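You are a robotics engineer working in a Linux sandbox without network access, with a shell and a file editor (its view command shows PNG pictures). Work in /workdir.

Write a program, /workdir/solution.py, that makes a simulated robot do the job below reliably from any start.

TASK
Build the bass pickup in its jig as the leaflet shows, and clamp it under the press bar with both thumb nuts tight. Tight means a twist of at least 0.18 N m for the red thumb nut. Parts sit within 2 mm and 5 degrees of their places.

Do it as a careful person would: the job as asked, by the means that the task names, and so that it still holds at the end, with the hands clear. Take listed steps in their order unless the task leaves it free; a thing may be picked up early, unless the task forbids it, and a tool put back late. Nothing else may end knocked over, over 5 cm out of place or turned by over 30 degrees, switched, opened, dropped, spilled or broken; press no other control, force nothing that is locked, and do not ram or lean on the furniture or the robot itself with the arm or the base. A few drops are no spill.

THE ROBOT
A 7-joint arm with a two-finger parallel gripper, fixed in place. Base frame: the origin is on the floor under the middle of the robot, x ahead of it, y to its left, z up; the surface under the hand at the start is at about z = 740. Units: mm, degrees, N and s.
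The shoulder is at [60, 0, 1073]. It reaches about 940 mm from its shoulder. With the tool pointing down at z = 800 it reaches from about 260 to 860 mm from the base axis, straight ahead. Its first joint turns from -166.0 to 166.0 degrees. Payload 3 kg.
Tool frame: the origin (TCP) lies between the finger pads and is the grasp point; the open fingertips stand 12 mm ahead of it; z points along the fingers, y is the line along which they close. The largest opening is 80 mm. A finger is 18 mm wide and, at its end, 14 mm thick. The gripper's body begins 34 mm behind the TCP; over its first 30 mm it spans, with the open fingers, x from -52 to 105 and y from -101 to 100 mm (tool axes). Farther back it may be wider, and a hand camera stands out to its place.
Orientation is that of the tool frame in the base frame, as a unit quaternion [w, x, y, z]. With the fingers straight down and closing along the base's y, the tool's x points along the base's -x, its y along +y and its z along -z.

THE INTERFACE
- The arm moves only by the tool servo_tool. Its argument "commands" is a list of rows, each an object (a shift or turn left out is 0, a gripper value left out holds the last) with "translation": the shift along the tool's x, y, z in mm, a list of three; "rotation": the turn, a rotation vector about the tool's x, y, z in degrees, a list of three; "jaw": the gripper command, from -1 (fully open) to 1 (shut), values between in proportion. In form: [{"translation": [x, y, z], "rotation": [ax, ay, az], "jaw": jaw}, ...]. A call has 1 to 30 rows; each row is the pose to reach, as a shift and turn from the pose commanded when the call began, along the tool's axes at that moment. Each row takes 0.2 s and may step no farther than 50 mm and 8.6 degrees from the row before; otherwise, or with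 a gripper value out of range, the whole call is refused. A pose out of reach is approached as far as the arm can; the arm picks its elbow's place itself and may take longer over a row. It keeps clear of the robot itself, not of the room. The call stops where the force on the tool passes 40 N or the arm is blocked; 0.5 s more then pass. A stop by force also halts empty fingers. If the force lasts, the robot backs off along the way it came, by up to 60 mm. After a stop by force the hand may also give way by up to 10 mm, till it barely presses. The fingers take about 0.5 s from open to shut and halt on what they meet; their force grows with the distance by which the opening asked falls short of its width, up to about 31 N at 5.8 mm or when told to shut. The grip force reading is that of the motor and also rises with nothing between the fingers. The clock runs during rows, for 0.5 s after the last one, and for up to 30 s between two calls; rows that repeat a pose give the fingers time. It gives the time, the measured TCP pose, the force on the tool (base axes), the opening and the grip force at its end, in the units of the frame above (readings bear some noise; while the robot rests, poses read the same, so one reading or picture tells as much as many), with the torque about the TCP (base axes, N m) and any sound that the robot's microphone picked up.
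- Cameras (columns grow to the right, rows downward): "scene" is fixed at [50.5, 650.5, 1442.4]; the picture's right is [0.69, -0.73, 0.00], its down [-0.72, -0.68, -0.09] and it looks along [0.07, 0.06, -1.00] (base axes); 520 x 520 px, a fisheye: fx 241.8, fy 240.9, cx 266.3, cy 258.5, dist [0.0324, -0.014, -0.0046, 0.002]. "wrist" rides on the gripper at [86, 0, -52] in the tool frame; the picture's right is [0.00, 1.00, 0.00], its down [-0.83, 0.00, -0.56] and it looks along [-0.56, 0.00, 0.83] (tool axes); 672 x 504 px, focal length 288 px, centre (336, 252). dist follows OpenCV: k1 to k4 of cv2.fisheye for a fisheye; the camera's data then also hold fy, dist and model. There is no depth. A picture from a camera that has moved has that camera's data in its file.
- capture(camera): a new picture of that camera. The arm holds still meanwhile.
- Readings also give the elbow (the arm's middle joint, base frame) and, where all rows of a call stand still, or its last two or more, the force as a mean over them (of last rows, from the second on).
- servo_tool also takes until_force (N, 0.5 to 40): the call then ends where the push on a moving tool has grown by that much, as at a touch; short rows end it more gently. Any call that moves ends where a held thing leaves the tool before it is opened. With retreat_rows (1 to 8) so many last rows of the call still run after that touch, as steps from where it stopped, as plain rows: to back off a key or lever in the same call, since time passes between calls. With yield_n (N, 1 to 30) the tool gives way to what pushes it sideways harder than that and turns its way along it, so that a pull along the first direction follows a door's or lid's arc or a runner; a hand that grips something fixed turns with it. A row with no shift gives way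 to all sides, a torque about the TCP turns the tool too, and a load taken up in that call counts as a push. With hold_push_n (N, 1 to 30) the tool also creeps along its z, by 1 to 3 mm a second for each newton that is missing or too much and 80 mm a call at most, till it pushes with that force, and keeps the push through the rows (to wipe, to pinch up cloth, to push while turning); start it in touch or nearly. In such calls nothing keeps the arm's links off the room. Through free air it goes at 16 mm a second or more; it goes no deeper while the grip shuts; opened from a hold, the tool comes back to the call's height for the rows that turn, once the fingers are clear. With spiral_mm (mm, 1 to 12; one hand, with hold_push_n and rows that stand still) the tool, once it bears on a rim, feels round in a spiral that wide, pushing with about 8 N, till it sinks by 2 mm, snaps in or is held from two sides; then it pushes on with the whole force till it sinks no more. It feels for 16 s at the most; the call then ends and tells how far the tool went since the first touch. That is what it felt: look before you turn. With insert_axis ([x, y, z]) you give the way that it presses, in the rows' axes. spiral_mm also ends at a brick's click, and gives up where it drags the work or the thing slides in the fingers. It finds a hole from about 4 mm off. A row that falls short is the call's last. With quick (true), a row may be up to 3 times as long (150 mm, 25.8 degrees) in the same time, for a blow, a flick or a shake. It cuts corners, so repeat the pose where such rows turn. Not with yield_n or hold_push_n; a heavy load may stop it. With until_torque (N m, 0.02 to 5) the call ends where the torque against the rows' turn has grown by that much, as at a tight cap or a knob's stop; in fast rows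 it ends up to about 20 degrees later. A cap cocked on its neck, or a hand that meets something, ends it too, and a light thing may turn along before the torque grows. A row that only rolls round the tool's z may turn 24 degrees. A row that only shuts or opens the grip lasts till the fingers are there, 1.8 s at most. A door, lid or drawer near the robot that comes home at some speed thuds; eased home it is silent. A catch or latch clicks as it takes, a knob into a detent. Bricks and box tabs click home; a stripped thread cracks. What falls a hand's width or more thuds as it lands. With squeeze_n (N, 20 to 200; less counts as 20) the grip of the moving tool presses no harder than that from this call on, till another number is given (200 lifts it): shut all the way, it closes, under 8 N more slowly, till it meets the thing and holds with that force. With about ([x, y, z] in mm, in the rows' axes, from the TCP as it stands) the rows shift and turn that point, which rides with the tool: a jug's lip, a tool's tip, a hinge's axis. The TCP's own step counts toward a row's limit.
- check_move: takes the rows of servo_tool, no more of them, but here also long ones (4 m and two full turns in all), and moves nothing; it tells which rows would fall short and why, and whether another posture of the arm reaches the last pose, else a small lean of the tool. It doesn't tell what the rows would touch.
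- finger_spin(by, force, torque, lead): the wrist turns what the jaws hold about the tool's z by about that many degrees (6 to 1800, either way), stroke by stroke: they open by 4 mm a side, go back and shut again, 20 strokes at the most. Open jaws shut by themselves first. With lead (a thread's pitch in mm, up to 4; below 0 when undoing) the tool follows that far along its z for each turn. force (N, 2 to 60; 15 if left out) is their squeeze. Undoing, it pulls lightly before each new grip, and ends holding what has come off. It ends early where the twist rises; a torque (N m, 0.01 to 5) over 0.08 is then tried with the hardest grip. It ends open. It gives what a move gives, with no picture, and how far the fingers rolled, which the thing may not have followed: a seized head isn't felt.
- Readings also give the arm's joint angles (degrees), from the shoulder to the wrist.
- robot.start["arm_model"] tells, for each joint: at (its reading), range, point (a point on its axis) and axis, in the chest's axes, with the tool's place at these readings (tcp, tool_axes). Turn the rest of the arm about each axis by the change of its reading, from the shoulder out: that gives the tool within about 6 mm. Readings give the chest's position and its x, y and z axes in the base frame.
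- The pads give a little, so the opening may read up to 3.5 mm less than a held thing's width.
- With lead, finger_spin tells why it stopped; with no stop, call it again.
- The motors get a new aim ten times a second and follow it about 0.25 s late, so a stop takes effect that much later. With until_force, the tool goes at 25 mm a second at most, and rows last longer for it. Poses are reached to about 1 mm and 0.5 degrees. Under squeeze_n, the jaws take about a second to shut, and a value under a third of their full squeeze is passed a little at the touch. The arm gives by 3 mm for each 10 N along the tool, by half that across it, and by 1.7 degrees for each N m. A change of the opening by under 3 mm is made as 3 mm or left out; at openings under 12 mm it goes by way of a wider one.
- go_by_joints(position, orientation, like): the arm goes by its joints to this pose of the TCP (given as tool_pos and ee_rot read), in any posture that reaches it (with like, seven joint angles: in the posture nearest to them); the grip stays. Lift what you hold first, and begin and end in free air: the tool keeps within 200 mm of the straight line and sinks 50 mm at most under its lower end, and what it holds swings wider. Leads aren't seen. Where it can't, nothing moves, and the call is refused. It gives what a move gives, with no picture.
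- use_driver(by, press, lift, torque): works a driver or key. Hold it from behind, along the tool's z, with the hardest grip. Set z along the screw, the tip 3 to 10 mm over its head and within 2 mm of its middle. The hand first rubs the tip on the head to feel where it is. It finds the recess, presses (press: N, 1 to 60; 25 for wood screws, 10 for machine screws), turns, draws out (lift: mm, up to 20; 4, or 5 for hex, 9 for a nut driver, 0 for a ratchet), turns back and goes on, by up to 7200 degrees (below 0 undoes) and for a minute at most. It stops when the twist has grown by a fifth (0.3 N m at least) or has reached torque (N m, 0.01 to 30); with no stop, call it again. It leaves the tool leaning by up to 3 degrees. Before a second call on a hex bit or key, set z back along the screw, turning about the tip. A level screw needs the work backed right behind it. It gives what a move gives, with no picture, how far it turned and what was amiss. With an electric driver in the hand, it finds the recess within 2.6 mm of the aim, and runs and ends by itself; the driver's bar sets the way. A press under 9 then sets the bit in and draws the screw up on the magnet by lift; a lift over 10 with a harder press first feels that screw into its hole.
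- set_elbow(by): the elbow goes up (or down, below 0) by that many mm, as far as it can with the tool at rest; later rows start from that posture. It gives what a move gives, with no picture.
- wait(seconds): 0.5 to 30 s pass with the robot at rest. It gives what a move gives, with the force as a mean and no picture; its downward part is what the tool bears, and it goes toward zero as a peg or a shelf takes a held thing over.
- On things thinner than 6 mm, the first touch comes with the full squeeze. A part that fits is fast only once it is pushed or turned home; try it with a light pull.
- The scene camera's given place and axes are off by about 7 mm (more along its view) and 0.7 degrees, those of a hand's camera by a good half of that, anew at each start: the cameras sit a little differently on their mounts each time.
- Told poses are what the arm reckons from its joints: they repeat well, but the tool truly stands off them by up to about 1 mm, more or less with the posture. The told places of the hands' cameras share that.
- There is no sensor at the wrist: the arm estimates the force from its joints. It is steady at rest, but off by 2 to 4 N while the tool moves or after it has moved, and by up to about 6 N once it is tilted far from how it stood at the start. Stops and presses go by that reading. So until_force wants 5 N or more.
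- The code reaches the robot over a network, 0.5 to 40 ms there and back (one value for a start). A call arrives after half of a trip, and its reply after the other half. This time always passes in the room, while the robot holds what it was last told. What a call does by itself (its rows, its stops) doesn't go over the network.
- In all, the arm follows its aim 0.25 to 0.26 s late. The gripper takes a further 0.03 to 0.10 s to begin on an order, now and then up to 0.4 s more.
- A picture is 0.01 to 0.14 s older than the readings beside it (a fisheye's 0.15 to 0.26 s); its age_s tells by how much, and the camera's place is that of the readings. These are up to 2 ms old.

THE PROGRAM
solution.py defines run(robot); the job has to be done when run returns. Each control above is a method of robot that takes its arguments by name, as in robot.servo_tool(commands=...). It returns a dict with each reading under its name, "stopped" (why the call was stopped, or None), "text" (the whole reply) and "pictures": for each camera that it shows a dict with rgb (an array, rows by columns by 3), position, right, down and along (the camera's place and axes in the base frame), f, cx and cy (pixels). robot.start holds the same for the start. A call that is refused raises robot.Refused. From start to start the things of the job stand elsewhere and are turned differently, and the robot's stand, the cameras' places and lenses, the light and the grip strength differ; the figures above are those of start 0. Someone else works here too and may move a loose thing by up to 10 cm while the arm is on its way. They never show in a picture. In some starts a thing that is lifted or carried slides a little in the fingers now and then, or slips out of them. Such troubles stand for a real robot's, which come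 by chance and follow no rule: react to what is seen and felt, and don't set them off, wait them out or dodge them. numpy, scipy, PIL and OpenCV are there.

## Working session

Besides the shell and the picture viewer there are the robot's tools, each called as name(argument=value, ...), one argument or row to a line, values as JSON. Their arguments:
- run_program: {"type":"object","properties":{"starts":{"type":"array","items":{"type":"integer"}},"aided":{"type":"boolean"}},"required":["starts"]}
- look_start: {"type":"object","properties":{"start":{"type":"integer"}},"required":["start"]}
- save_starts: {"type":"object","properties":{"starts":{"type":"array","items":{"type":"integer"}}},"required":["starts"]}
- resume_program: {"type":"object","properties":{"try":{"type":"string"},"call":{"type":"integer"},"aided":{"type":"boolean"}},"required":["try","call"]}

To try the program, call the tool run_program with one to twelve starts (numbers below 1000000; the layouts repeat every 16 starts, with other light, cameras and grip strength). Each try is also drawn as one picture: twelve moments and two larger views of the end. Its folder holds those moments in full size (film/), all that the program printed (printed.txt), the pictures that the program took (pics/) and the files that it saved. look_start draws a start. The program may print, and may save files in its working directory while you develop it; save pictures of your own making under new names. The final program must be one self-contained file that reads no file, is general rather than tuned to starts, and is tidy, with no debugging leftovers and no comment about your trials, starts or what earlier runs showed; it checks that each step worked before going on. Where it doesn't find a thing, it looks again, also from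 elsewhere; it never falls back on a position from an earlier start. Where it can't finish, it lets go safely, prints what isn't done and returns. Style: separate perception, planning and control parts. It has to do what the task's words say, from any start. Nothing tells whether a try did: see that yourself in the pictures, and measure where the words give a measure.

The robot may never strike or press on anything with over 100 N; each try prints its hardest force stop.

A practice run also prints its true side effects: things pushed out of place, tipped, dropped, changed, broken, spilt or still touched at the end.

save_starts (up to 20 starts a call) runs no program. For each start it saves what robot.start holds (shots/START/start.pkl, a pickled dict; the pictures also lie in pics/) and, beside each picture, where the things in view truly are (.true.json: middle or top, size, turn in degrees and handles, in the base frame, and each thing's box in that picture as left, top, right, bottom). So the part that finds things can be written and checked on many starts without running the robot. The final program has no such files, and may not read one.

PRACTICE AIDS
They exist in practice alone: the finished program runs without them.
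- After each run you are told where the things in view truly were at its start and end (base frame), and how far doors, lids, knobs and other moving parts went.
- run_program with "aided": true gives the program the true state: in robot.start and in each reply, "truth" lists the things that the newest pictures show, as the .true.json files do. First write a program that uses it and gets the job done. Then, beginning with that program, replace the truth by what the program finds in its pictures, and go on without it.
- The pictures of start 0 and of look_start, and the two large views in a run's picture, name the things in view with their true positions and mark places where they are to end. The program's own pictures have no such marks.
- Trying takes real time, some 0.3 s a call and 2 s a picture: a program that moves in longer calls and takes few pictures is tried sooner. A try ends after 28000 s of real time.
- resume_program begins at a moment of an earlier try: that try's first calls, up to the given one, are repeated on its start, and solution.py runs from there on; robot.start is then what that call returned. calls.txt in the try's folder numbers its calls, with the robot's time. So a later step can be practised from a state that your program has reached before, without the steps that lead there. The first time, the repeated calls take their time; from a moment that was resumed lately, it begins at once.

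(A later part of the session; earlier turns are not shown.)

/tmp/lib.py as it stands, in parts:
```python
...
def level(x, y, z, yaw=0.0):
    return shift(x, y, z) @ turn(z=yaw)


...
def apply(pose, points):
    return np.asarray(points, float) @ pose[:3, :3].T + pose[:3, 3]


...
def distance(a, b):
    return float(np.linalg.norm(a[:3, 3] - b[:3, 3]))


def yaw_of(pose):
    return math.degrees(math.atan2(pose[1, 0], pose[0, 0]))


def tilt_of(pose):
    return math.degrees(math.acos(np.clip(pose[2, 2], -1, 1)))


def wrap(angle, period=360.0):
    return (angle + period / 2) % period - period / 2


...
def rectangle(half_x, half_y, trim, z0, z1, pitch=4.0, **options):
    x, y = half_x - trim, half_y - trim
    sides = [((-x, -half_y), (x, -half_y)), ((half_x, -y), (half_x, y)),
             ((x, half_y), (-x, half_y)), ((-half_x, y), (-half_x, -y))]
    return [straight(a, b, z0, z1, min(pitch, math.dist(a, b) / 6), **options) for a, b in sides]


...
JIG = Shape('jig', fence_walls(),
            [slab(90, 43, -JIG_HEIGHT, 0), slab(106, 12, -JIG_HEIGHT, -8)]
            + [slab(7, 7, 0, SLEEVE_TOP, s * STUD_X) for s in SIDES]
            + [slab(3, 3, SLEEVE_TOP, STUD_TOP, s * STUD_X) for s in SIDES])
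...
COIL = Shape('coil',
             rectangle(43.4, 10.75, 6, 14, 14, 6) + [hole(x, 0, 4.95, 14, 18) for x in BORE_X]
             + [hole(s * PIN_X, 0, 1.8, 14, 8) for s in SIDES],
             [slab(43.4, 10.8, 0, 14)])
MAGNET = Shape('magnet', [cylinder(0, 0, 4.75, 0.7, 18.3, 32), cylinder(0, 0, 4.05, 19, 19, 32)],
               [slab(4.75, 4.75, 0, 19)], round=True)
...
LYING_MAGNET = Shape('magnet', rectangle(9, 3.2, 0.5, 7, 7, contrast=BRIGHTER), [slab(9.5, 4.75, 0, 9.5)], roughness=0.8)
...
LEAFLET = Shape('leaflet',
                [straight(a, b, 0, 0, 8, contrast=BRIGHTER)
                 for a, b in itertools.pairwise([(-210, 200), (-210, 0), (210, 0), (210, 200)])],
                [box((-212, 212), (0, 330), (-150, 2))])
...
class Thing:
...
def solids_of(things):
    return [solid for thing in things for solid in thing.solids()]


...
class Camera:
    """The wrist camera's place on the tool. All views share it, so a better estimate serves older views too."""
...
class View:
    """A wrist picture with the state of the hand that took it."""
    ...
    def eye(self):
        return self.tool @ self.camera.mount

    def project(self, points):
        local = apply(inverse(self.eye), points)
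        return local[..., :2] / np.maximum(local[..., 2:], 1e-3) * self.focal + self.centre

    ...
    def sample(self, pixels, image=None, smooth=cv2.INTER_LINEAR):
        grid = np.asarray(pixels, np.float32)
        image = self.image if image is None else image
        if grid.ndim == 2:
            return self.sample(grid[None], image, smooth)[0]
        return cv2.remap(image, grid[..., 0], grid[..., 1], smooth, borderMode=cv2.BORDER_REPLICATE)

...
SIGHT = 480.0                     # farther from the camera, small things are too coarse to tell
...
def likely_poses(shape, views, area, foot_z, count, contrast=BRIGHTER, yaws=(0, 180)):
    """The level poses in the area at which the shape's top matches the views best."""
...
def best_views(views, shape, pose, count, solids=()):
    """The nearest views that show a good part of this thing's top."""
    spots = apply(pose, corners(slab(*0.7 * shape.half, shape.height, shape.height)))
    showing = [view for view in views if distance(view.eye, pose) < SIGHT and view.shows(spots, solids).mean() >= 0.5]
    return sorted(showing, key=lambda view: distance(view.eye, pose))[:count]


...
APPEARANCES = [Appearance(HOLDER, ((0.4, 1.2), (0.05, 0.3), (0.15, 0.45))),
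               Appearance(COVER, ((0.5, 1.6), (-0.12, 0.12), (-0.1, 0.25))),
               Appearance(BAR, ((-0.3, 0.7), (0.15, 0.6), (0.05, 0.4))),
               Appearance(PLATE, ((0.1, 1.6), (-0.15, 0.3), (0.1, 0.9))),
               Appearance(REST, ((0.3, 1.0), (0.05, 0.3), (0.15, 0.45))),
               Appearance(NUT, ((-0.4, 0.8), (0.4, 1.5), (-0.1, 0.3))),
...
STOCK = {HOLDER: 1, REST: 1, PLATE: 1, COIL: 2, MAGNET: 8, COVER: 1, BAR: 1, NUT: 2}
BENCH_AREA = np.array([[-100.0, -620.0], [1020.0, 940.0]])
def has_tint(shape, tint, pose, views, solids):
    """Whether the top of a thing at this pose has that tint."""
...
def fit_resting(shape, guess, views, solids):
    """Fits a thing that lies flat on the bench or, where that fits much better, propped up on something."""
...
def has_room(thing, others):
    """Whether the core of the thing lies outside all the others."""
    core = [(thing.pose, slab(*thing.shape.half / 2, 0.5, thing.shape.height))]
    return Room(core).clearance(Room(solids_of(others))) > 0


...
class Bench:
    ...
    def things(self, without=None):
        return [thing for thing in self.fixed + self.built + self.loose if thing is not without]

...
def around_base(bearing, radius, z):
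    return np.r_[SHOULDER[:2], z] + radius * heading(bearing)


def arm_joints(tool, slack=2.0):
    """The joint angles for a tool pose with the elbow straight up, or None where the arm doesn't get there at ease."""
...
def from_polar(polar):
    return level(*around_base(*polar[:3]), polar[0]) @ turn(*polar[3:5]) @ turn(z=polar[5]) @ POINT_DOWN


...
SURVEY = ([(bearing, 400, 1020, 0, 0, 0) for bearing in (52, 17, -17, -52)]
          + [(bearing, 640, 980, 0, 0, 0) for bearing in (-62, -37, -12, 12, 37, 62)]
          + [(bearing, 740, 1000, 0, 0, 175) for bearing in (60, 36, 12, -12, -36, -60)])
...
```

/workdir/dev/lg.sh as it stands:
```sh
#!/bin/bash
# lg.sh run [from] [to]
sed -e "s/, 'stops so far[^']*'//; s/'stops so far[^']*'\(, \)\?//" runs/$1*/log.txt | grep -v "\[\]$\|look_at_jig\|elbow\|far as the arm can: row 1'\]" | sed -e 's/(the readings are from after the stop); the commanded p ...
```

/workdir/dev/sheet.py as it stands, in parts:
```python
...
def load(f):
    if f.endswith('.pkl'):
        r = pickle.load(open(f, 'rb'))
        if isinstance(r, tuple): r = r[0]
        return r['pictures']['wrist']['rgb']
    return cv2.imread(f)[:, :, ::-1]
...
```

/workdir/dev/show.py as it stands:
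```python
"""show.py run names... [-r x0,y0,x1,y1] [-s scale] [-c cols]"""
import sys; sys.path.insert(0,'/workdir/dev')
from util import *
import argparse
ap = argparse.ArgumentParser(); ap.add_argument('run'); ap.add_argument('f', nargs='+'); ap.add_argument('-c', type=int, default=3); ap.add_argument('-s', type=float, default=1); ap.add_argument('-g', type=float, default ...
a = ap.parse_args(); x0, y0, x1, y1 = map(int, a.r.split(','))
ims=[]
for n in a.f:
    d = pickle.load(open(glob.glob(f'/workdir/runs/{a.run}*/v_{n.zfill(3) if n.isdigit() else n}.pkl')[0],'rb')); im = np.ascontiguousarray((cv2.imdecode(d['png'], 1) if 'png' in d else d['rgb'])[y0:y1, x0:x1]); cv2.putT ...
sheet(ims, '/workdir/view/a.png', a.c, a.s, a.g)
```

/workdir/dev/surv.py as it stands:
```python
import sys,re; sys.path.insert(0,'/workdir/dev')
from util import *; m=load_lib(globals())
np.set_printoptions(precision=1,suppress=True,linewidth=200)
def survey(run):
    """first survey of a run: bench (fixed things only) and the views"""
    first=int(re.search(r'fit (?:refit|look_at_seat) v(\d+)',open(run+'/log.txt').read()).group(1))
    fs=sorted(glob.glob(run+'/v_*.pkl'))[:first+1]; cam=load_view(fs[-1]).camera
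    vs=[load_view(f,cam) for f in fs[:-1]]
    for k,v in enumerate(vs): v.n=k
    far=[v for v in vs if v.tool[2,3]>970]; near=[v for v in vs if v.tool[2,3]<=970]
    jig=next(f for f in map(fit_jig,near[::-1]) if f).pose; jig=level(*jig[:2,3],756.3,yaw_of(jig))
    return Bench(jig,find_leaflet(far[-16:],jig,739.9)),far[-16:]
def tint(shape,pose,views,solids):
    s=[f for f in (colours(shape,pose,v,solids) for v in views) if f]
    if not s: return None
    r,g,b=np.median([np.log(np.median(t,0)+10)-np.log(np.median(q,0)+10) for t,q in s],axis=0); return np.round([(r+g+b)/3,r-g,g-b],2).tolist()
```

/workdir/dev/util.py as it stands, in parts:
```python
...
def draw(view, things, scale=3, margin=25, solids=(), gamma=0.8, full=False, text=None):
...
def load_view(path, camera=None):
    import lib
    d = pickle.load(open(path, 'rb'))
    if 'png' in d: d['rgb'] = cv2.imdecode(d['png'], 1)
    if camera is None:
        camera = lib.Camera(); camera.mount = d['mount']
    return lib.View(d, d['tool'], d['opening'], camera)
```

View /workdir/view/a.png

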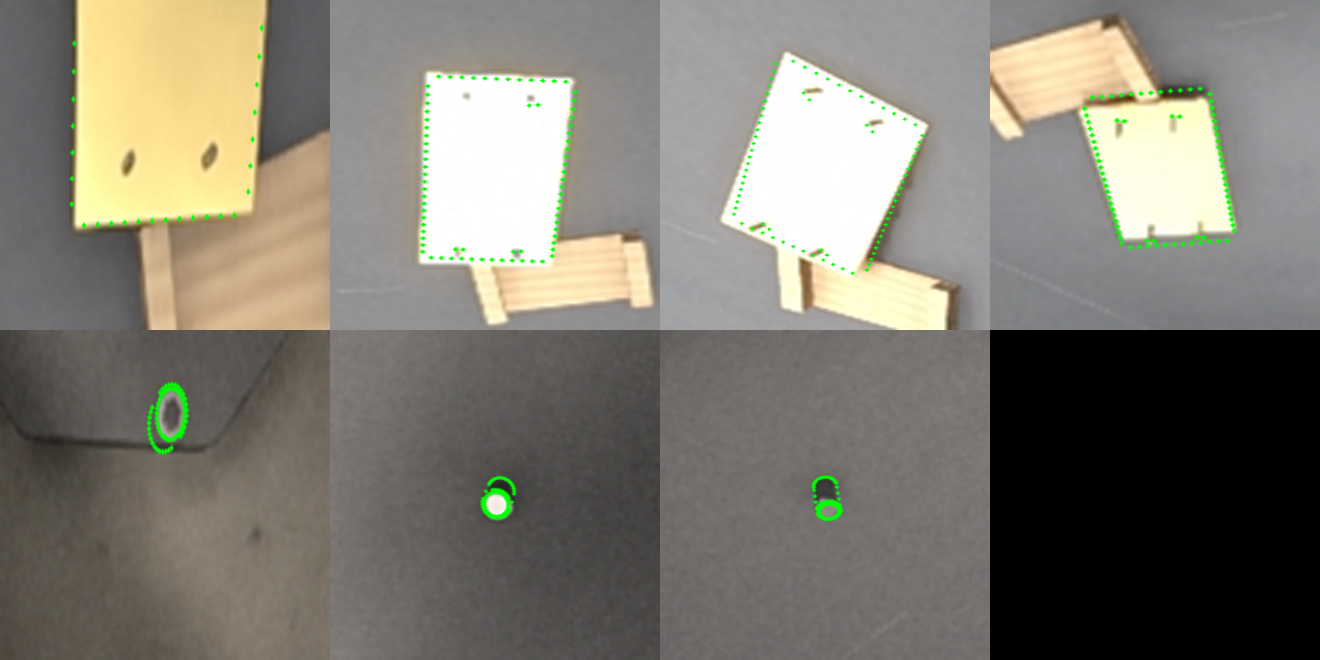

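```bash
cd /workdir; cat > dev/t24.py <<'E'
from surv import *; import inv
out=[]
for run in sorted(glob.glob('runs/01[358]*'))[int(sys.argv[1])::2]:
    s=int(run.split('start')[1]); b,vs=survey(run); truth=[t for t in inv.things(s%16) if t.shape not in (JIG,LEAFLET)]; known=list(b.things())
    for a in APPEARANCES:
        o=a.outline or a.shape; mine=[t for t in truth if t.shape is a.shape and o is not LYING_MAGNET]; n=0; hit=[]
        for score,g in likely_poses(o,vs,BENCH_AREA,739.9,3*STOCK[a.shape]+20):
            if score<0.25: break
            t=next((t for t in mine if np.linalg.norm(t.pose[:2,3]-g[:2,3])<9 and (o.round or abs(wrap(yaw_of(t.pose)-yaw_of(g),180))<12)),None)
            if t is None and (n>=6 or not has_room(Thing(o,g),known+mine)): continue
            n+=t is None; solids=solids_of(known); near=best_views(vs,o,g,3,solids)
            if not near: continue
            f=fit_resting(o,g,near,solids); hit.append(t)
            other=next((u.shape.name for u in truth if u not in mine and not has_room(Thing(o,f.pose),[u])),'')
            per=[tint(o,g,[v],solids) for v in near]
            out.append(dict(s=s,kind=a.shape.name+('_' if o is LYING_MAGNET else ''),true=t is not None,score=score,q=f.quality,views=len(near),tint=tint(o,g,near,solids),per=per,ok=has_tint(o,a.tint,g,near,solids),xy=g[:2,3],other=other,tilt=tilt_of(f.pose)))
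        for t in mine:
            if t not in hit: print(s,'never a candidate',t.shape.name,t.pose[:3,3])
        known+=mine
pickle.dump(out,open(f'/tmp/cand{sys.argv[1]}.pkl','wb'))
E
export OMP_NUM_THREADS=1; time (python3 dev/t24.py 0 & python3 dev/t24.py 1; wait); cat > dev/t25.py <<'E'
import pickle,numpy as np
C=pickle.load(open('/tmp/cand0.pkl','rb'))+pickle.load(open('/tmp/cand1.pkl','rb'))
f=lambda c:f"s{c['s']} {c['score']:.2f}/{c['q']:.2f}/v{c['views']}{'T' if c['ok'] else ''}{':'+c['other'][:4] if c['other'] else ''}"
for k in dict.fromkeys(c['kind'] for c in C):
    T=[c for c in C if c['kind']==k and c['true']]; F=[c for c in C if c['kind']==k and not c['true']]
    print(k,len(T),len(F))
    print('  true low :',', '.join(map(f,sorted(T,key=lambda c:c['score']+c['q'])[:5])))
    print('  true notint:',[(f(c),np.round(c['tint'],2).tolist() if c['tint'] else None) for c in T if not c['ok']][:4])
    if T: t=np.array([c['tint'] for c in T if c['tint']]); print('  tint',t.min(0).round(2),t.max(0).round(2),'views',min(c['views'] for c in T))
    print('  false high:',', '.join(map(f,sorted(F,key=lambda c:-c['score']-c['q'])[:6])))
    print('  false tint:',', '.join(map(f,sorted([c for c in F if c['ok']],key=lambda c:-c['score']-c['q'])[:6])))
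E
python3 dev/t25.py
```

```text
magnet holder 28 18
  true low : s36 0.82/0.60/v3T, s38 0.87/0.60/v3T, s22 0.87/0.64/v3T, s39 0.85/0.69/v3T, s28 0.79/0.75/v3T
  true notint: []
  tint [0.71 0.07 0.26] [0.86 0.21 0.31] views 3
  false high: s31 0.26/0.21/v3:cove, s26 0.25/0.22/v3:cove, s30 0.27/0.19/v3:cove, s17 0.26/0.19/v3:cove, s33 0.26/0.19/v3:cove, s33 0.26/0.18/v3:cove
  false tint: 
cover 28 108
  true low : s38 0.86/0.46/v3T, s46 0.80/0.55/v3T, s17 0.83/0.55/v3T, s32 0.87/0.51/v3T, s22 0.86/0.54/v3T
  true notint: []
  tint [ 0.66 -0.09 -0.01] [1.16 0.07 0.18] views 3
  false high: s61 0.37/0.20/v3:coil, s21 0.31/0.25/v3:coil, s45 0.35/0.21/v3:coil, s18 0.34/0.21/v3:coil, s34 0.31/0.24/v3:coil, s21 0.30/0.24/v3:coil
  false tint: 
press bar 28 68
  true low : s36 0.73/0.63/v3T, s32 0.72/0.64/v3T, s22 0.73/0.65/v3T, s39 0.74/0.68/v3T, s23 0.77/0.66/v3T
  true notint: []
  tint [0.06 0.26 0.17] [0.24 0.38 0.26] views 3
  false high: s45 0.35/0.34/v3, s29 0.32/0.34/v3, s45 0.32/0.32/v3:thum, s27 0.31/0.32/v3, s27 0.30/0.31/v3, s32 0.28/0.32/v3
  false tint: 
baseplate 28 151
  true low : s25 0.59/0.85/v3T, s46 0.62/0.88/v3, s41 0.58/0.93/v3T, s27 0.80/0.72/v3T, s34 0.59/0.93/v3T
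  true notint: [('s46 0.62/0.88/v3', [0.6, -0.02, -0.03])]
  tint [ 0.57 -0.06 -0.03] [0.95 0.19 0.58] views 2
  false high: s18 0.37/0.61/v3T, s26 0.39/0.53/v2T, s37 0.34/0.46/v1, s25 0.35/0.45/v1, s20 0.36/0.44/v1, s20 0.34/0.45/v1
  false tint: s18 0.37/0.61/v3T, s26 0.39/0.53/v2T, s21 0.30/0.46/v1T, s21 0.30/0.46/v1T, s28 0.35/0.31/v3T:plat, s44 0.34/0.30/v3T:plat
plate rest 29 45
  true low : s34 0.27/0.60/v3T, s25 0.41/0.66/v3T, s44 0.34/0.78/v3T, s41 0.40/0.73/v3T, s28 0.36/0.79/v3T
  true notint: []
  tint [0.39 0.11 0.24] [0.62 0.22 0.34] views 3
  false high: s21 0.29/0.48/v2, s20 0.39/0.38/v1, s41 0.36/0.40/v1, s36 0.38/0.38/v1, s22 0.38/0.37/v1, s34 0.34/0.40/v1
  false tint: 
thumb nut 56 167
  true low : s19 0.75/0.72/v3T, s17 0.75/0.76/v3T, s38 0.76/0.75/v3T, s61 0.73/0.80/v3T, s61 0.73/0.80/v3T
  true notint: []
  tint [0.04 0.71 0.06] [0.4  1.03 0.16] views 2
  false high: s37 0.45/0.54/v3:coil, s44 0.45/0.50/v3:coil, s17 0.44/0.49/v3:coil, s37 0.44/0.50/v3:coil, s33 0.46/0.47/v3:coil, s32 0.45/0.47/v3:coil
  false tint: 
coil 56 0
  true low : s25 0.30/0.74/v3T, s41 0.36/0.72/v3T, s31 0.63/0.56/v3T, s38 0.73/0.49/v3T, s19 0.68/0.55/v3T
  true notint: []
  tint [-0.32  0.01  0.  ] [0.14 0.05 0.03] views 3
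  false high: 
  false tint: 
magnet_ 0 103
  true low : 
  true notint: []
  false high: s18 0.35/0.84/v1, s23 0.43/0.73/v1, s22 0.45/0.69/v3T, s31 0.33/0.79/v1, s23 0.42/0.67/v3T, s39 0.43/0.66/v1
  false tint: s22 0.45/0.69/v3T, s23 0.42/0.67/v3T, s39 0.43/0.63/v1T, s46 0.35/0.69/v1T, s21 0.40/0.56/v3T, s34 0.36/0.58/v1T:magn
magnet 224 53
  true low : s32 0.48/0.58/v3T, s26 0.60/0.69/v3T, s24 0.74/0.61/v3T, s17 0.75/0.64/v3T, s37 0.60/0.79/v3T
  true notint: []
  tint [ 0.2  -0.03 -0.01] [1.26 0.04 0.09] views 1
  false high: s39 0.72/0.64/v1T, s37 0.71/0.63/v1T, s30 0.69/0.56/v1T, s46 0.59/0.59/v1T, s36 0.45/0.72/v1, s25 0.38/0.78/v1
  false tint: s39 0.72/0.64/v1T, s37 0.71/0.63/v1T, s30 0.69/0.56/v1T, s46 0.59/0.59/v1T, s34 0.37/0.52/v1T, s44 0.42/0.38/v1T
real	7m20.196s
user	14m14.260s
sys	0m12.540s
```

```bash
cd /workdir; cat >> dev/t25.py <<'E'
R=lambda c:round(float(np.hypot(c['xy'][0]-60,c['xy'][1])))
print([(c['s'],c['xy'].round().tolist(),R(c),round(c['score'],2)) for c in C if c['kind']=='magnet' and not c['true'] and c['score']>0.35])
print([(c['s'],c['xy'].round().tolist(),R(c),c['views']) for c in C if c['true'] and c['views']<3])
print([(c['s'],c['kind'],c['xy'].round().tolist(),R(c),round(c['score'],2)) for c in C if c['true'] and c['score']<0.62])
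print([(c['s'],c['xy'].round().tolist(),R(c),round(c['score'],2),c['other']) for c in C if c['kind'] in('magnet_','baseplate') and not c['true'] and c['score']>0.36 and c['ok']])
E
python3 dev/t25.py | tail -4; cat > dev/t23.py <<'E'
from surv import *
b,vs=survey('runs/015_start25'); ims=[]
p=level(750,540,739.9,88)
print(likely_poses(COIL,vs,BENCH_AREA,739.9,6))
for v in best_views(vs,COIL,p,4): ims.append(cv2.resize(draw(v,[(COIL,p)],3,margin=40),(330,330))); print(distance(v.eye,p),v.project(p[:3,3]))
b,vs=survey('runs/015_start22'); c=[c for c in pickle.load(open('/tmp/cand0.pkl','rb'))+pickle.load(open('/tmp/cand1.pkl','rb')) if c['s']==22 and c['kind']=='magnet_' and c['score']>0.44][0]; p=level(*c['xy'],739.9)
for v in best_views(vs,MAGNET,p,2): ims.append(cv2.resize(draw(v,[(MAGNET,p)],3,margin=50),(330,330)))
b,vs=survey('runs/013_start18'); c=[c for c in pickle.load(open('/tmp/cand0.pkl','rb'))+pickle.load(open('/tmp/cand1.pkl','rb')) if c['s']==18 and c['kind']=='baseplate' and not c['true'] and c['ok']][0]; p=level(*c['xy'],739.9)
for v in best_views(vs,MAGNET,p,2): ims.append(cv2.resize(draw(v,[(MAGNET,p)],3,margin=80),(330,330)))
ims+=[ims[0]*0]*4
cv2.imwrite('view/a.png',np.vstack([np.hstack(ims[:4]),np.hstack(ims[4:8])])[...,::-1])
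E
python3 dev/t23.py | cut -c1-200 | grep -v '^ '
```

```text
[(17, [700.0, 648.0], 911, 0.42), (21, [18.0, 280.0], 284, 0.47), (21, [20.0, 430.0], 432, 0.38), (21, [-34.0, 468.0], 478, 0.37), (21, [652.0, -204.0], 626, 0.35), (23, [498.0, -46.0], 441, 0.49), (23, [538.0, -84.0], 486, 0.38), (23, [512.0, -58.0], 456, 0.37), (23, [522.0, -68.0], 467, 0.36), (23, [-42.0, 268.0], 287, 0.36), (25, [118.0, 264.0], 271, 0.38), (31, [218.0, 246.0], 293, 0.43), (31, [218.0, 398.0], 429, 0.37), (33, [700.0, 648.0], 911, 0.44), (37, [16.0, 274.0], 278, 0.71), (37, [518.0, 532.0], 703, 0.41), (39, [-44.0, 266.0], 286, 0.72), (39, [502.0, -50.0], 445, 0.53), (39, [534.0, -80.0], 481, 0.43), (39, [512.0, -60.0], 456, 0.43), (39, [542.0, -88.0], 490, 0.41), (39, [534.0, 518.0], 703, 0.41), (44, [700.0, 648.0], 911, 0.42), (44, [216.0, 504.0], 528, 0.38), (46, [-12.0, 274.0], 284, 0.59), (46, [248.0, 880.0], 900, 0.39), (46, [-60.0, 436.0], 453, 0.39), (46, [498.0, -50.0], 441, 0.38), (46, [518.0, -70.0], 464, 0.38), (46, [488.0, -40.0], 430, 0.37), (18, [220.0, 244.0], 292, 0.42), (18, [220.0, 430.0], 459, 0.37), (18, [220.0, 402.0], 433, 0.37), (20, [918.0, 176.0], 876, 0.4), (20, [110.0, 268.0], 273, 0.37), (22, [462.0, 270.0], 485, 0.39), (22, [696.0, 240.0], 680, 0.37), (24, [446.0, 254.0], 463, 0.35), (30, [-14.0, 278.0], 288, 0.69), (30, [518.0, -96.0], 468, 0.4), (30, [514.0, -66.0], 459, 0.4), (30, [530.0, -102.0], 481, 0.39), (30, [524.0, -76.0], 471, 0.38), (30, [538.0, -90.0], 487, 0.38), (32, [116.0, 266.0], 272, 0.4), (34, [806.0, 436.0], 865, 0.37), (36, [108.0, 270.0], 275, 0.45), (36, [868.0, 186.0], 830, 0.44), (38, [462.0, 270.0], 485, 0.41), (41, [968.0, 134.0], 918, 0.46), (61, [852.0, -340.0], 862, 0.39)]
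[(17, [434.0, -198.0], 423, 2), (19, [456.0, 256.0], 472, 2), (19, [490.0, 176.0], 465, 2), (27, [442.0, 174.0], 420, 2), (27, [466.0, -102.0], 419, 2), (29, [444.0, 212.0], 439, 2), (33, [434.0, 78.0], 383, 2), (33, [434.0, -198.0], 423, 2), (35, [492.0, 176.0], 467, 2), (44, [454.0, 142.0], 419, 2), (44, [418.0, -42.0], 361, 2), (46, [856.0, 388.0], 886, 2), (18, [382.0, 16.0], 323, 1), (18, [492.0, -70.0], 438, 2), (24, [510.0, 18.0], 451, 2), (24, [516.0, -50.0], 459, 2), (26, [404.0, -104.0], 360, 2), (28, [454.0, 142.0], 419, 2), (28, [418.0, -42.0], 361, 2), (32, [462.0, -58.0], 407, 2), (32, [480.0, 166.0], 452, 2), (34, [382.0, 16.0], 323, 1), (45, [444.0, 212.0], 439, 2), (61, [444.0, 212.0], 439, 2)]
[(19, 'plate rest', [584.0, 500.0], 725, 0.6), (21, 'plate rest', [412.0, 554.0], 657, 0.57), (23, 'plate rest', [270.0, 696.0], 728, 0.49), (25, 'baseplate', [598.0, 456.0], 706, 0.59), (25, 'plate rest', [582.0, 516.0], 735, 0.41), (25, 'coil', [750.0, 538.0], 876, 0.3), (27, 'plate rest', [584.0, 400.0], 660, 0.59), (29, 'plate rest', [584.0, 600.0], 797, 0.6), (31, 'plate rest', [584.0, 400.0], 660, 0.61), (35, 'plate rest', [584.0, 500.0], 725, 0.62), (37, 'plate rest', [412.0, 554.0], 657, 0.55), (37, 'magnet', [818.0, 78.0], 763, 0.6), (39, 'plate rest', [272.0, 696.0], 728, 0.54), (44, 'baseplate', [568.0, 386.0], 639, 0.61), (44, 'plate rest', [594.0, 432.0], 688, 0.34), (44, 'coil', [746.0, 520.0], 862, 0.52), (46, 'plate rest', [264.0, 530.0], 569, 0.55), (18, 'baseplate', [586.0, 414.0], 670, 0.62), (18, 'plate rest', [628.0, 414.0], 704, 0.36), (20, 'plate rest', [634.0, 548.0], 794, 0.6), (24, 'plate rest', [584.0, 550.0], 760, 0.61), (26, 'magnet', [830.0, -164.0], 788, 0.6), (28, 'baseplate', [568.0, 386.0], 639, 0.61), (28, 'plate rest', [594.0, 432.0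], 688, 0.36), (28, 'coil', [744.0, 522.0], 861, 0.5), (30, 'plate rest', [264.0, 530.0], 569, 0.54), (32, 'plate rest', [584.0, 500.0], 725, 0.58), (32, 'magnet', [894.0, 76.0], 838, 0.48), (34, 'baseplate', [584.0, 414.0], 669, 0.59), (34, 'plate rest', [624.0, 416.0], 702, 0.33), (34, 'plate rest', [624.0, 406.0], 696, 0.27), (36, 'plate rest', [634.0, 550.0], 796, 0.61), (41, 'baseplate', [598.0, 458.0], 707, 0.58), (41, 'plate rest', [582.0, 518.0], 736, 0.4), (41, 'coil', [748.0, 540.0], 875, 0.36), (45, 'plate rest', [584.0, 600.0], 797, 0.58), (61, 'plate rest', [586.0, 600.0], 799, 0.6)]
[(17, [696.0, 662.0], 919, 0.38, ''), (21, [306.0, 820.0], 857, 0.4, ''), (21, [676.0, 380.0], 724, 0.39, ''), (21, [314.0, 820.0], 859, 0.38, ''), (21, [16.0, 438.0], 441, 0.36, ''), (23, [534.0, 522.0], 706, 0.42, ''), (33, [696.0, 662.0], 919, 0.4, ''), (37, [306.0, 820.0], 857, 0.37, ''), (39, [-48.0, 266.0], 287, 0.43, ''), (39, [482.0, -26.0], 423, 0.38, ''), (39, [464.0, -8.0], 405, 0.37, ''), (18, [598.0, 408.0], 676, 0.37, ''), (22, [690.0, 242.0], 676, 0.45, ''), (26, [742.0, 578.0], 895, 0.39, ''), (26, [696.0, 564.0], 851, 0.4, ''), (36, [872.0, 184.0], 833, 0.39, '')]
[(0.6945743560791016, array([[ -0.9,  -0.4,   0. , 452.5],
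322.9280281443739 [347.5  -3.9]
443.53638024243713 [325.8 321.9]
470.11481606661795 [  0.9 120.7]
```

View /workdir/view/a.png

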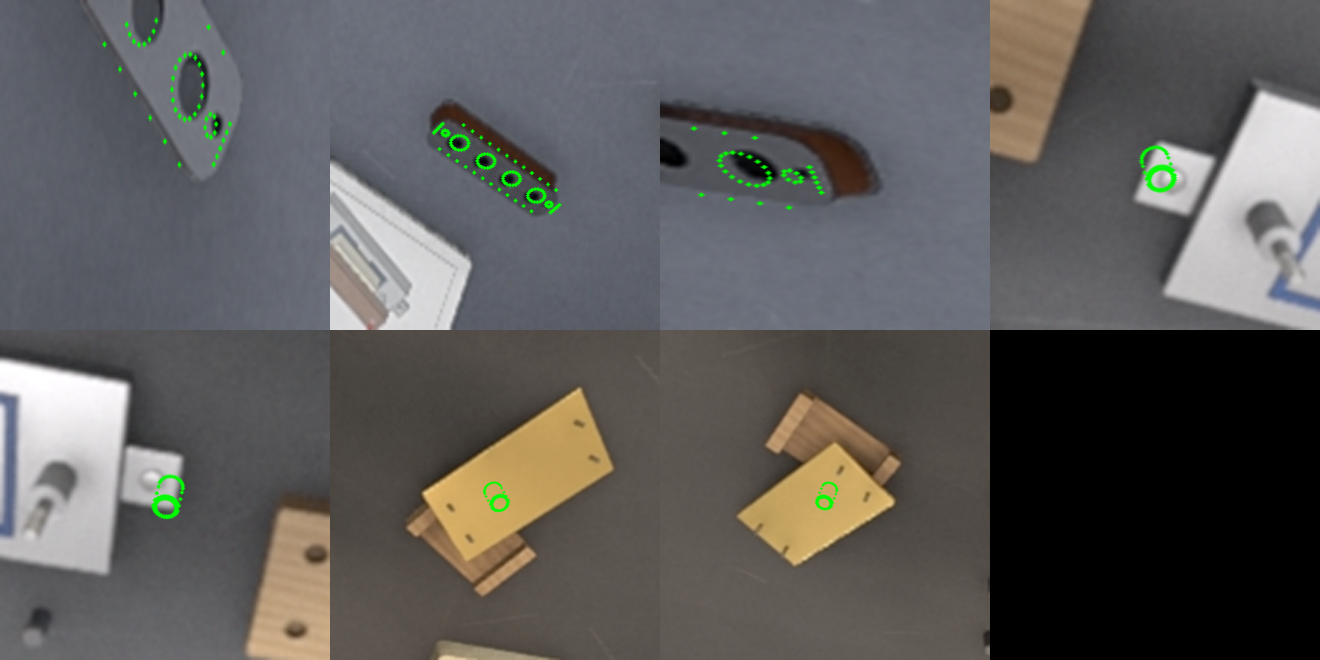

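```bash
cd /workdir; cat > dev/t26.py <<'E'
from surv import *
run='runs/015_start22'; b,vs=survey(run); ims=[]
for k in (17,19,21):
    v=load_view(f'{run}/v_{k:03d}.pkl'); 
    for z in (-8,):
        x,y=np.meshgrid(np.arange(-130,130,0.25),np.arange(50,-50,-0.25)); im=v.sample(v.project(apply(b.jig.pose,np.dstack([x,y,0*x+z])))).astype(np.uint8).copy()
        for s in (1,-1): cv2.rectangle(im,(int((130+s*90)*4),int(38*4)),(int((130+s*106)*4),int(62*4)),(255,0,0),1)
        ims.append(im)
cv2.imwrite('view/a.png',cv2.resize(np.vstack(ims),None,fx=0.7,fy=0.7,interpolation=cv2.INTER_AREA)[...,::-1])
def cover(S):
    vs=[View(dict(rgb=np.zeros((504,672,3)),f=288,cx=336,cy=252),from_polar(np.array(p,float)),80,Camera()) for p in S]
    print([arm_joints(v.tool) is not None for v in vs].count(False))
    for r in (310,350,400,450,500,600,700,800,850,880,910,940):
        P=np.array([around_base(a,r,754) for a in range(-80,81,4)])
        n=sum(((lambda u:(u[:,0]>8)&(u[:,0]<664)&(u[:,1]>8)&(u[:,1]<320))(v.project(P)))&(np.linalg.norm(P-v.eye[:3,3],axis=1)<SIGHT-20) for v in vs)
        print(r,''.join(map(str,n)))
cover(SURVEY)
cover([(a,370,1010,0,0,0) for a in (54,27,0,-27,-54)]+[(a,680,980,0,0,0) for a in (-62,-37,-12,12,37,62)]+[(a,740,1000,0,-10,175) for a in (60,36,12,-12,-36,-60)])
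E
python3 dev/t26.py
```

```text
0
310 01111111112222111122222111122221111111110
350 11111112222222223222222232222222221111111
400 11111222222222333332223333322222222211111
450 11111222222222333322222333322222222211111
500 11122222233322244422233433233322233211111
600 22333455555565555556665555556555555433322
700 22222444444644444644444644444644444422222
800 22222344444344444344444344444344444422222
850 12222224443224443224443224443224443222222
880 00000000110000210000110000210000110000110
910 00000000010000010000010000010000010000010
940 00000000000000000000000000000000000000000
0
310 11111222222233332233333223333222222211111
350 11122222233333334433333443333333222222111
400 11222222233333334433333443333333222222211
450 11122222233333334433333443333333222222111
500 11122222223333333333333333333332222222111
600 22233355554345544445543455543356544333211
700 22222444444444444444444444444444444322222
800 22222444444444444544444544444444444322222
850 22222244443244444244444244444234444222222
880 22222234443234443234443234443234443222222
910 02100013311012311012311012311012321011221
940 00000000110000110000110000110000110000110
```

View /workdir/view/a.png

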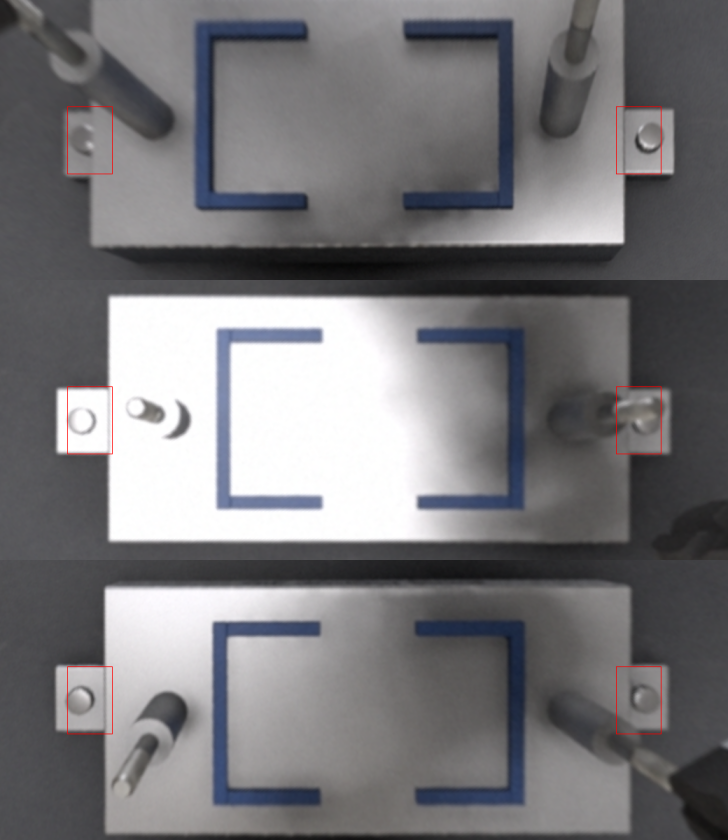

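```bash
cd /workdir; W=230 dev/lg.sh 018_start44 1 24; echo;  W=230 dev/lg.sh 015_start28 1 12; for r in 018_start34 018_start41; do echo; W=230 dev/lg.sh $r 3 18; done; python3 dev/show.py 018_start44 24 25 26 27 28 29 -s 0.7 -c 3
```

```text
take_stock() #0
fit(baseplate) #53
drag(baseplate@[568.9 386.7 748.8]/y0/t16, [4]) #54
fit refit v24 baseplate q0.78 s0.88 [ 0.5  0.1 -1.3 -1.5 -0.5  0.2]
lower(14.9, 2.0) #57 -> -0.07
lower(8.0) #58
* t117 [569.5 386.4 764.7] F [-1.5 -0.8  3.2] o 0.0 ["stopped in row 9: touch"] -> 5.2
slide([9]) #59 -> True
look_around([544.6 362.9 739.4]) #61
update [25, 28] new: ['baseplate@[554.3 368.6 739.9]/y177/t0', 'plate rest@[585.1 452.6 739.6]/y112/t0'] gone: ['baseplate@[544.6 362.9 739.4]/y0/t0', 'plate rest@[596.1 431.1 739.4]/y83/t0']
take(baseplate@[554.3 368.6 739.9]/y177/t0, G[-0.   0.  12.6] y0 t0 o65) #69
fit refit v29 baseplate q0.94 s1.00 [ 0.3  0.2 -0.1  0.   0.  -0.1]
lower(25.6, 2.0) #71 -> -0.10
fit refit v30 baseplate q0.84 s1.00 [-0.1 -0.1 -0.1  0.  -0.  -0. ]
lower(4.0, 0.50) #73
* t142 [554.8 368.9 752. ] F [-2.1 -1.4  3.3] o 65.0 ["stopped in row 9: touch"] -> 3.7
fit fit_hold v31 baseplate q0.91 s0.92 [ 0.5  0.1  0.1  0.1 -0.2  0.1] -> True
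insert(baseplate) #78
fit fit_hold v32 baseplate q0.74 s0.92 [-0.1 -0.1  0.1  0.2  0.1 -0. ]
lined [-0.  -0.1  0.4] [-0.  -0.1  0.   0.1  0.4]
lower(6.9) #81 -> 2.1
aside [ 0.2 -0.1 -0.   0.   0.4]
seen_in_place(baseplate) #83


take_stock() #0
build(baseplate) #52
drag(baseplate@[568.5 387.4 749.1]/y0/t16, [4]) #53
fit refit v24 baseplate q0.87 s0.83 [ 0.9 -0.5 -1.4 -1.9 -0.  -0. ]
lower(15.5, 2.0) #56 -> -0.0
lower(8.0) #57
* t113 [569.6 386.8 765.2] F [-0.4 -1.1  2.6] o 0.0 ["stopped in row 7: touch"] -> 5.3
slide([9]) #58 -> True
look_around([545.  363.1 739.7]) #60
update [25, 28] new: ['baseplate@[551.8 368.  739.7]/y177/t0', 'plate rest@[598.9 436.3 739.6]/y81/t0'] gone: ['baseplate@[545.  363.1 739.7]/y0/t0', 'plate rest@[595.7 431.7 739.9]/y84/t0']
take(baseplate@[551.8 368.  739.7]/y177/t0, G[-0.   0.  12.6] y0 t0 o65) #68

fit(baseplate) #52
take(baseplate@[583.6 414.1 747.7]/y154/t10, G[11.7  0.  10.5] y0 t0 o65) #53
fit refit v24 baseplate q0.82 s1.00 [ 0.8  0.2 -0.6 -0.9 -0.2  0. ]
lower(29.3, 2.0) #58 -> 0.47
fit refit v25 baseplate q0.89 s1.00 [-0.8  0.  -0.1  0.3 -0.8  0.1]
fit fit_hold v26 baseplate q0.88 s0.91 [-0.2  0.2 -0.2  0.1  0.1  0.1] -> True
set_down() #64
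lower(11.0) #65
* t127 [549.6 366.2 752.4] F [-1.1  2.5  3.9] o 50.4 ["stopped in row 12: touch"] -> 3.0
take(baseplate@[560.  360.  739.7]/y150/t0, G[-0.   0.  12.6] y0 t0 o65) #68
fit refit v27 baseplate q0.94 s1.00 [ 0.4  0.   0.1  0.   0.  -0.1]
lower(26.5, 2.0) #72 -> 0.08
fit refit v28 baseplate q0.88 s1.00 [-0.  -0.1  0.2  0.  -0.  -0. ]
lower(4.0, 0.50) #75
* t139 [559.4 360.4 752.3] F [0.9 1.2 1.9] o 65.5 ["stopped in row 7: touch"] -> 3.0
fit fit_hold v29 baseplate q0.90 s0.91 [-0.   0.3 -0.1  0.1 -0.   0.1] -> True

fit(baseplate) #54
take(baseplate@[597.4 458.2 748. ]/y55/t9, G[35.1  0.  10.5] y0 t0 o65) #55
fit refit v24 baseplate q0.76 s1.00 [ 0.3 -0.3 -0.9 -2.1 -0.4  0.3]
lower(25.5, 2.0) #59 -> 0.58
fit refit v25 baseplate q0.74 s1.00 [ 0.  -0.  -0.1 -0.2 -0.   0. ]
fit fit_hold v26 baseplate q0.64 s0.92 [-0.  -0.  -0.   0.  -0.1 -0.2]
fit fit_hold v26 baseplate q0.64 s0.92 [-0.1  0.1  0.1 -0.  -0.1  0.1] -> True
set_down() #66
lower(11.0) #67 -> 2.5
take(baseplate@[660.  480.  739.7]/y90/t0, G[-0.   0.  12.6] y0 t0 o65) #70
fit refit v27 baseplate q0.80 s1.00 [ 1.3 -0.1  0.1  0.  -0.   0.4]
lower(26.9, 2.0) #73 -> -0.79
fit refit v28 baseplate q0.87 s1.00 [-1.2 -0.  -0.   0.  -0.   0. ]
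lower(4.0, 0.50) #76 -> 2.0
fit fit_hold v29 baseplate q0.87 s0.91 [-0.   0.2  0.2 -0.2 -0.   0.1] -> True
insert(baseplate) #81
```

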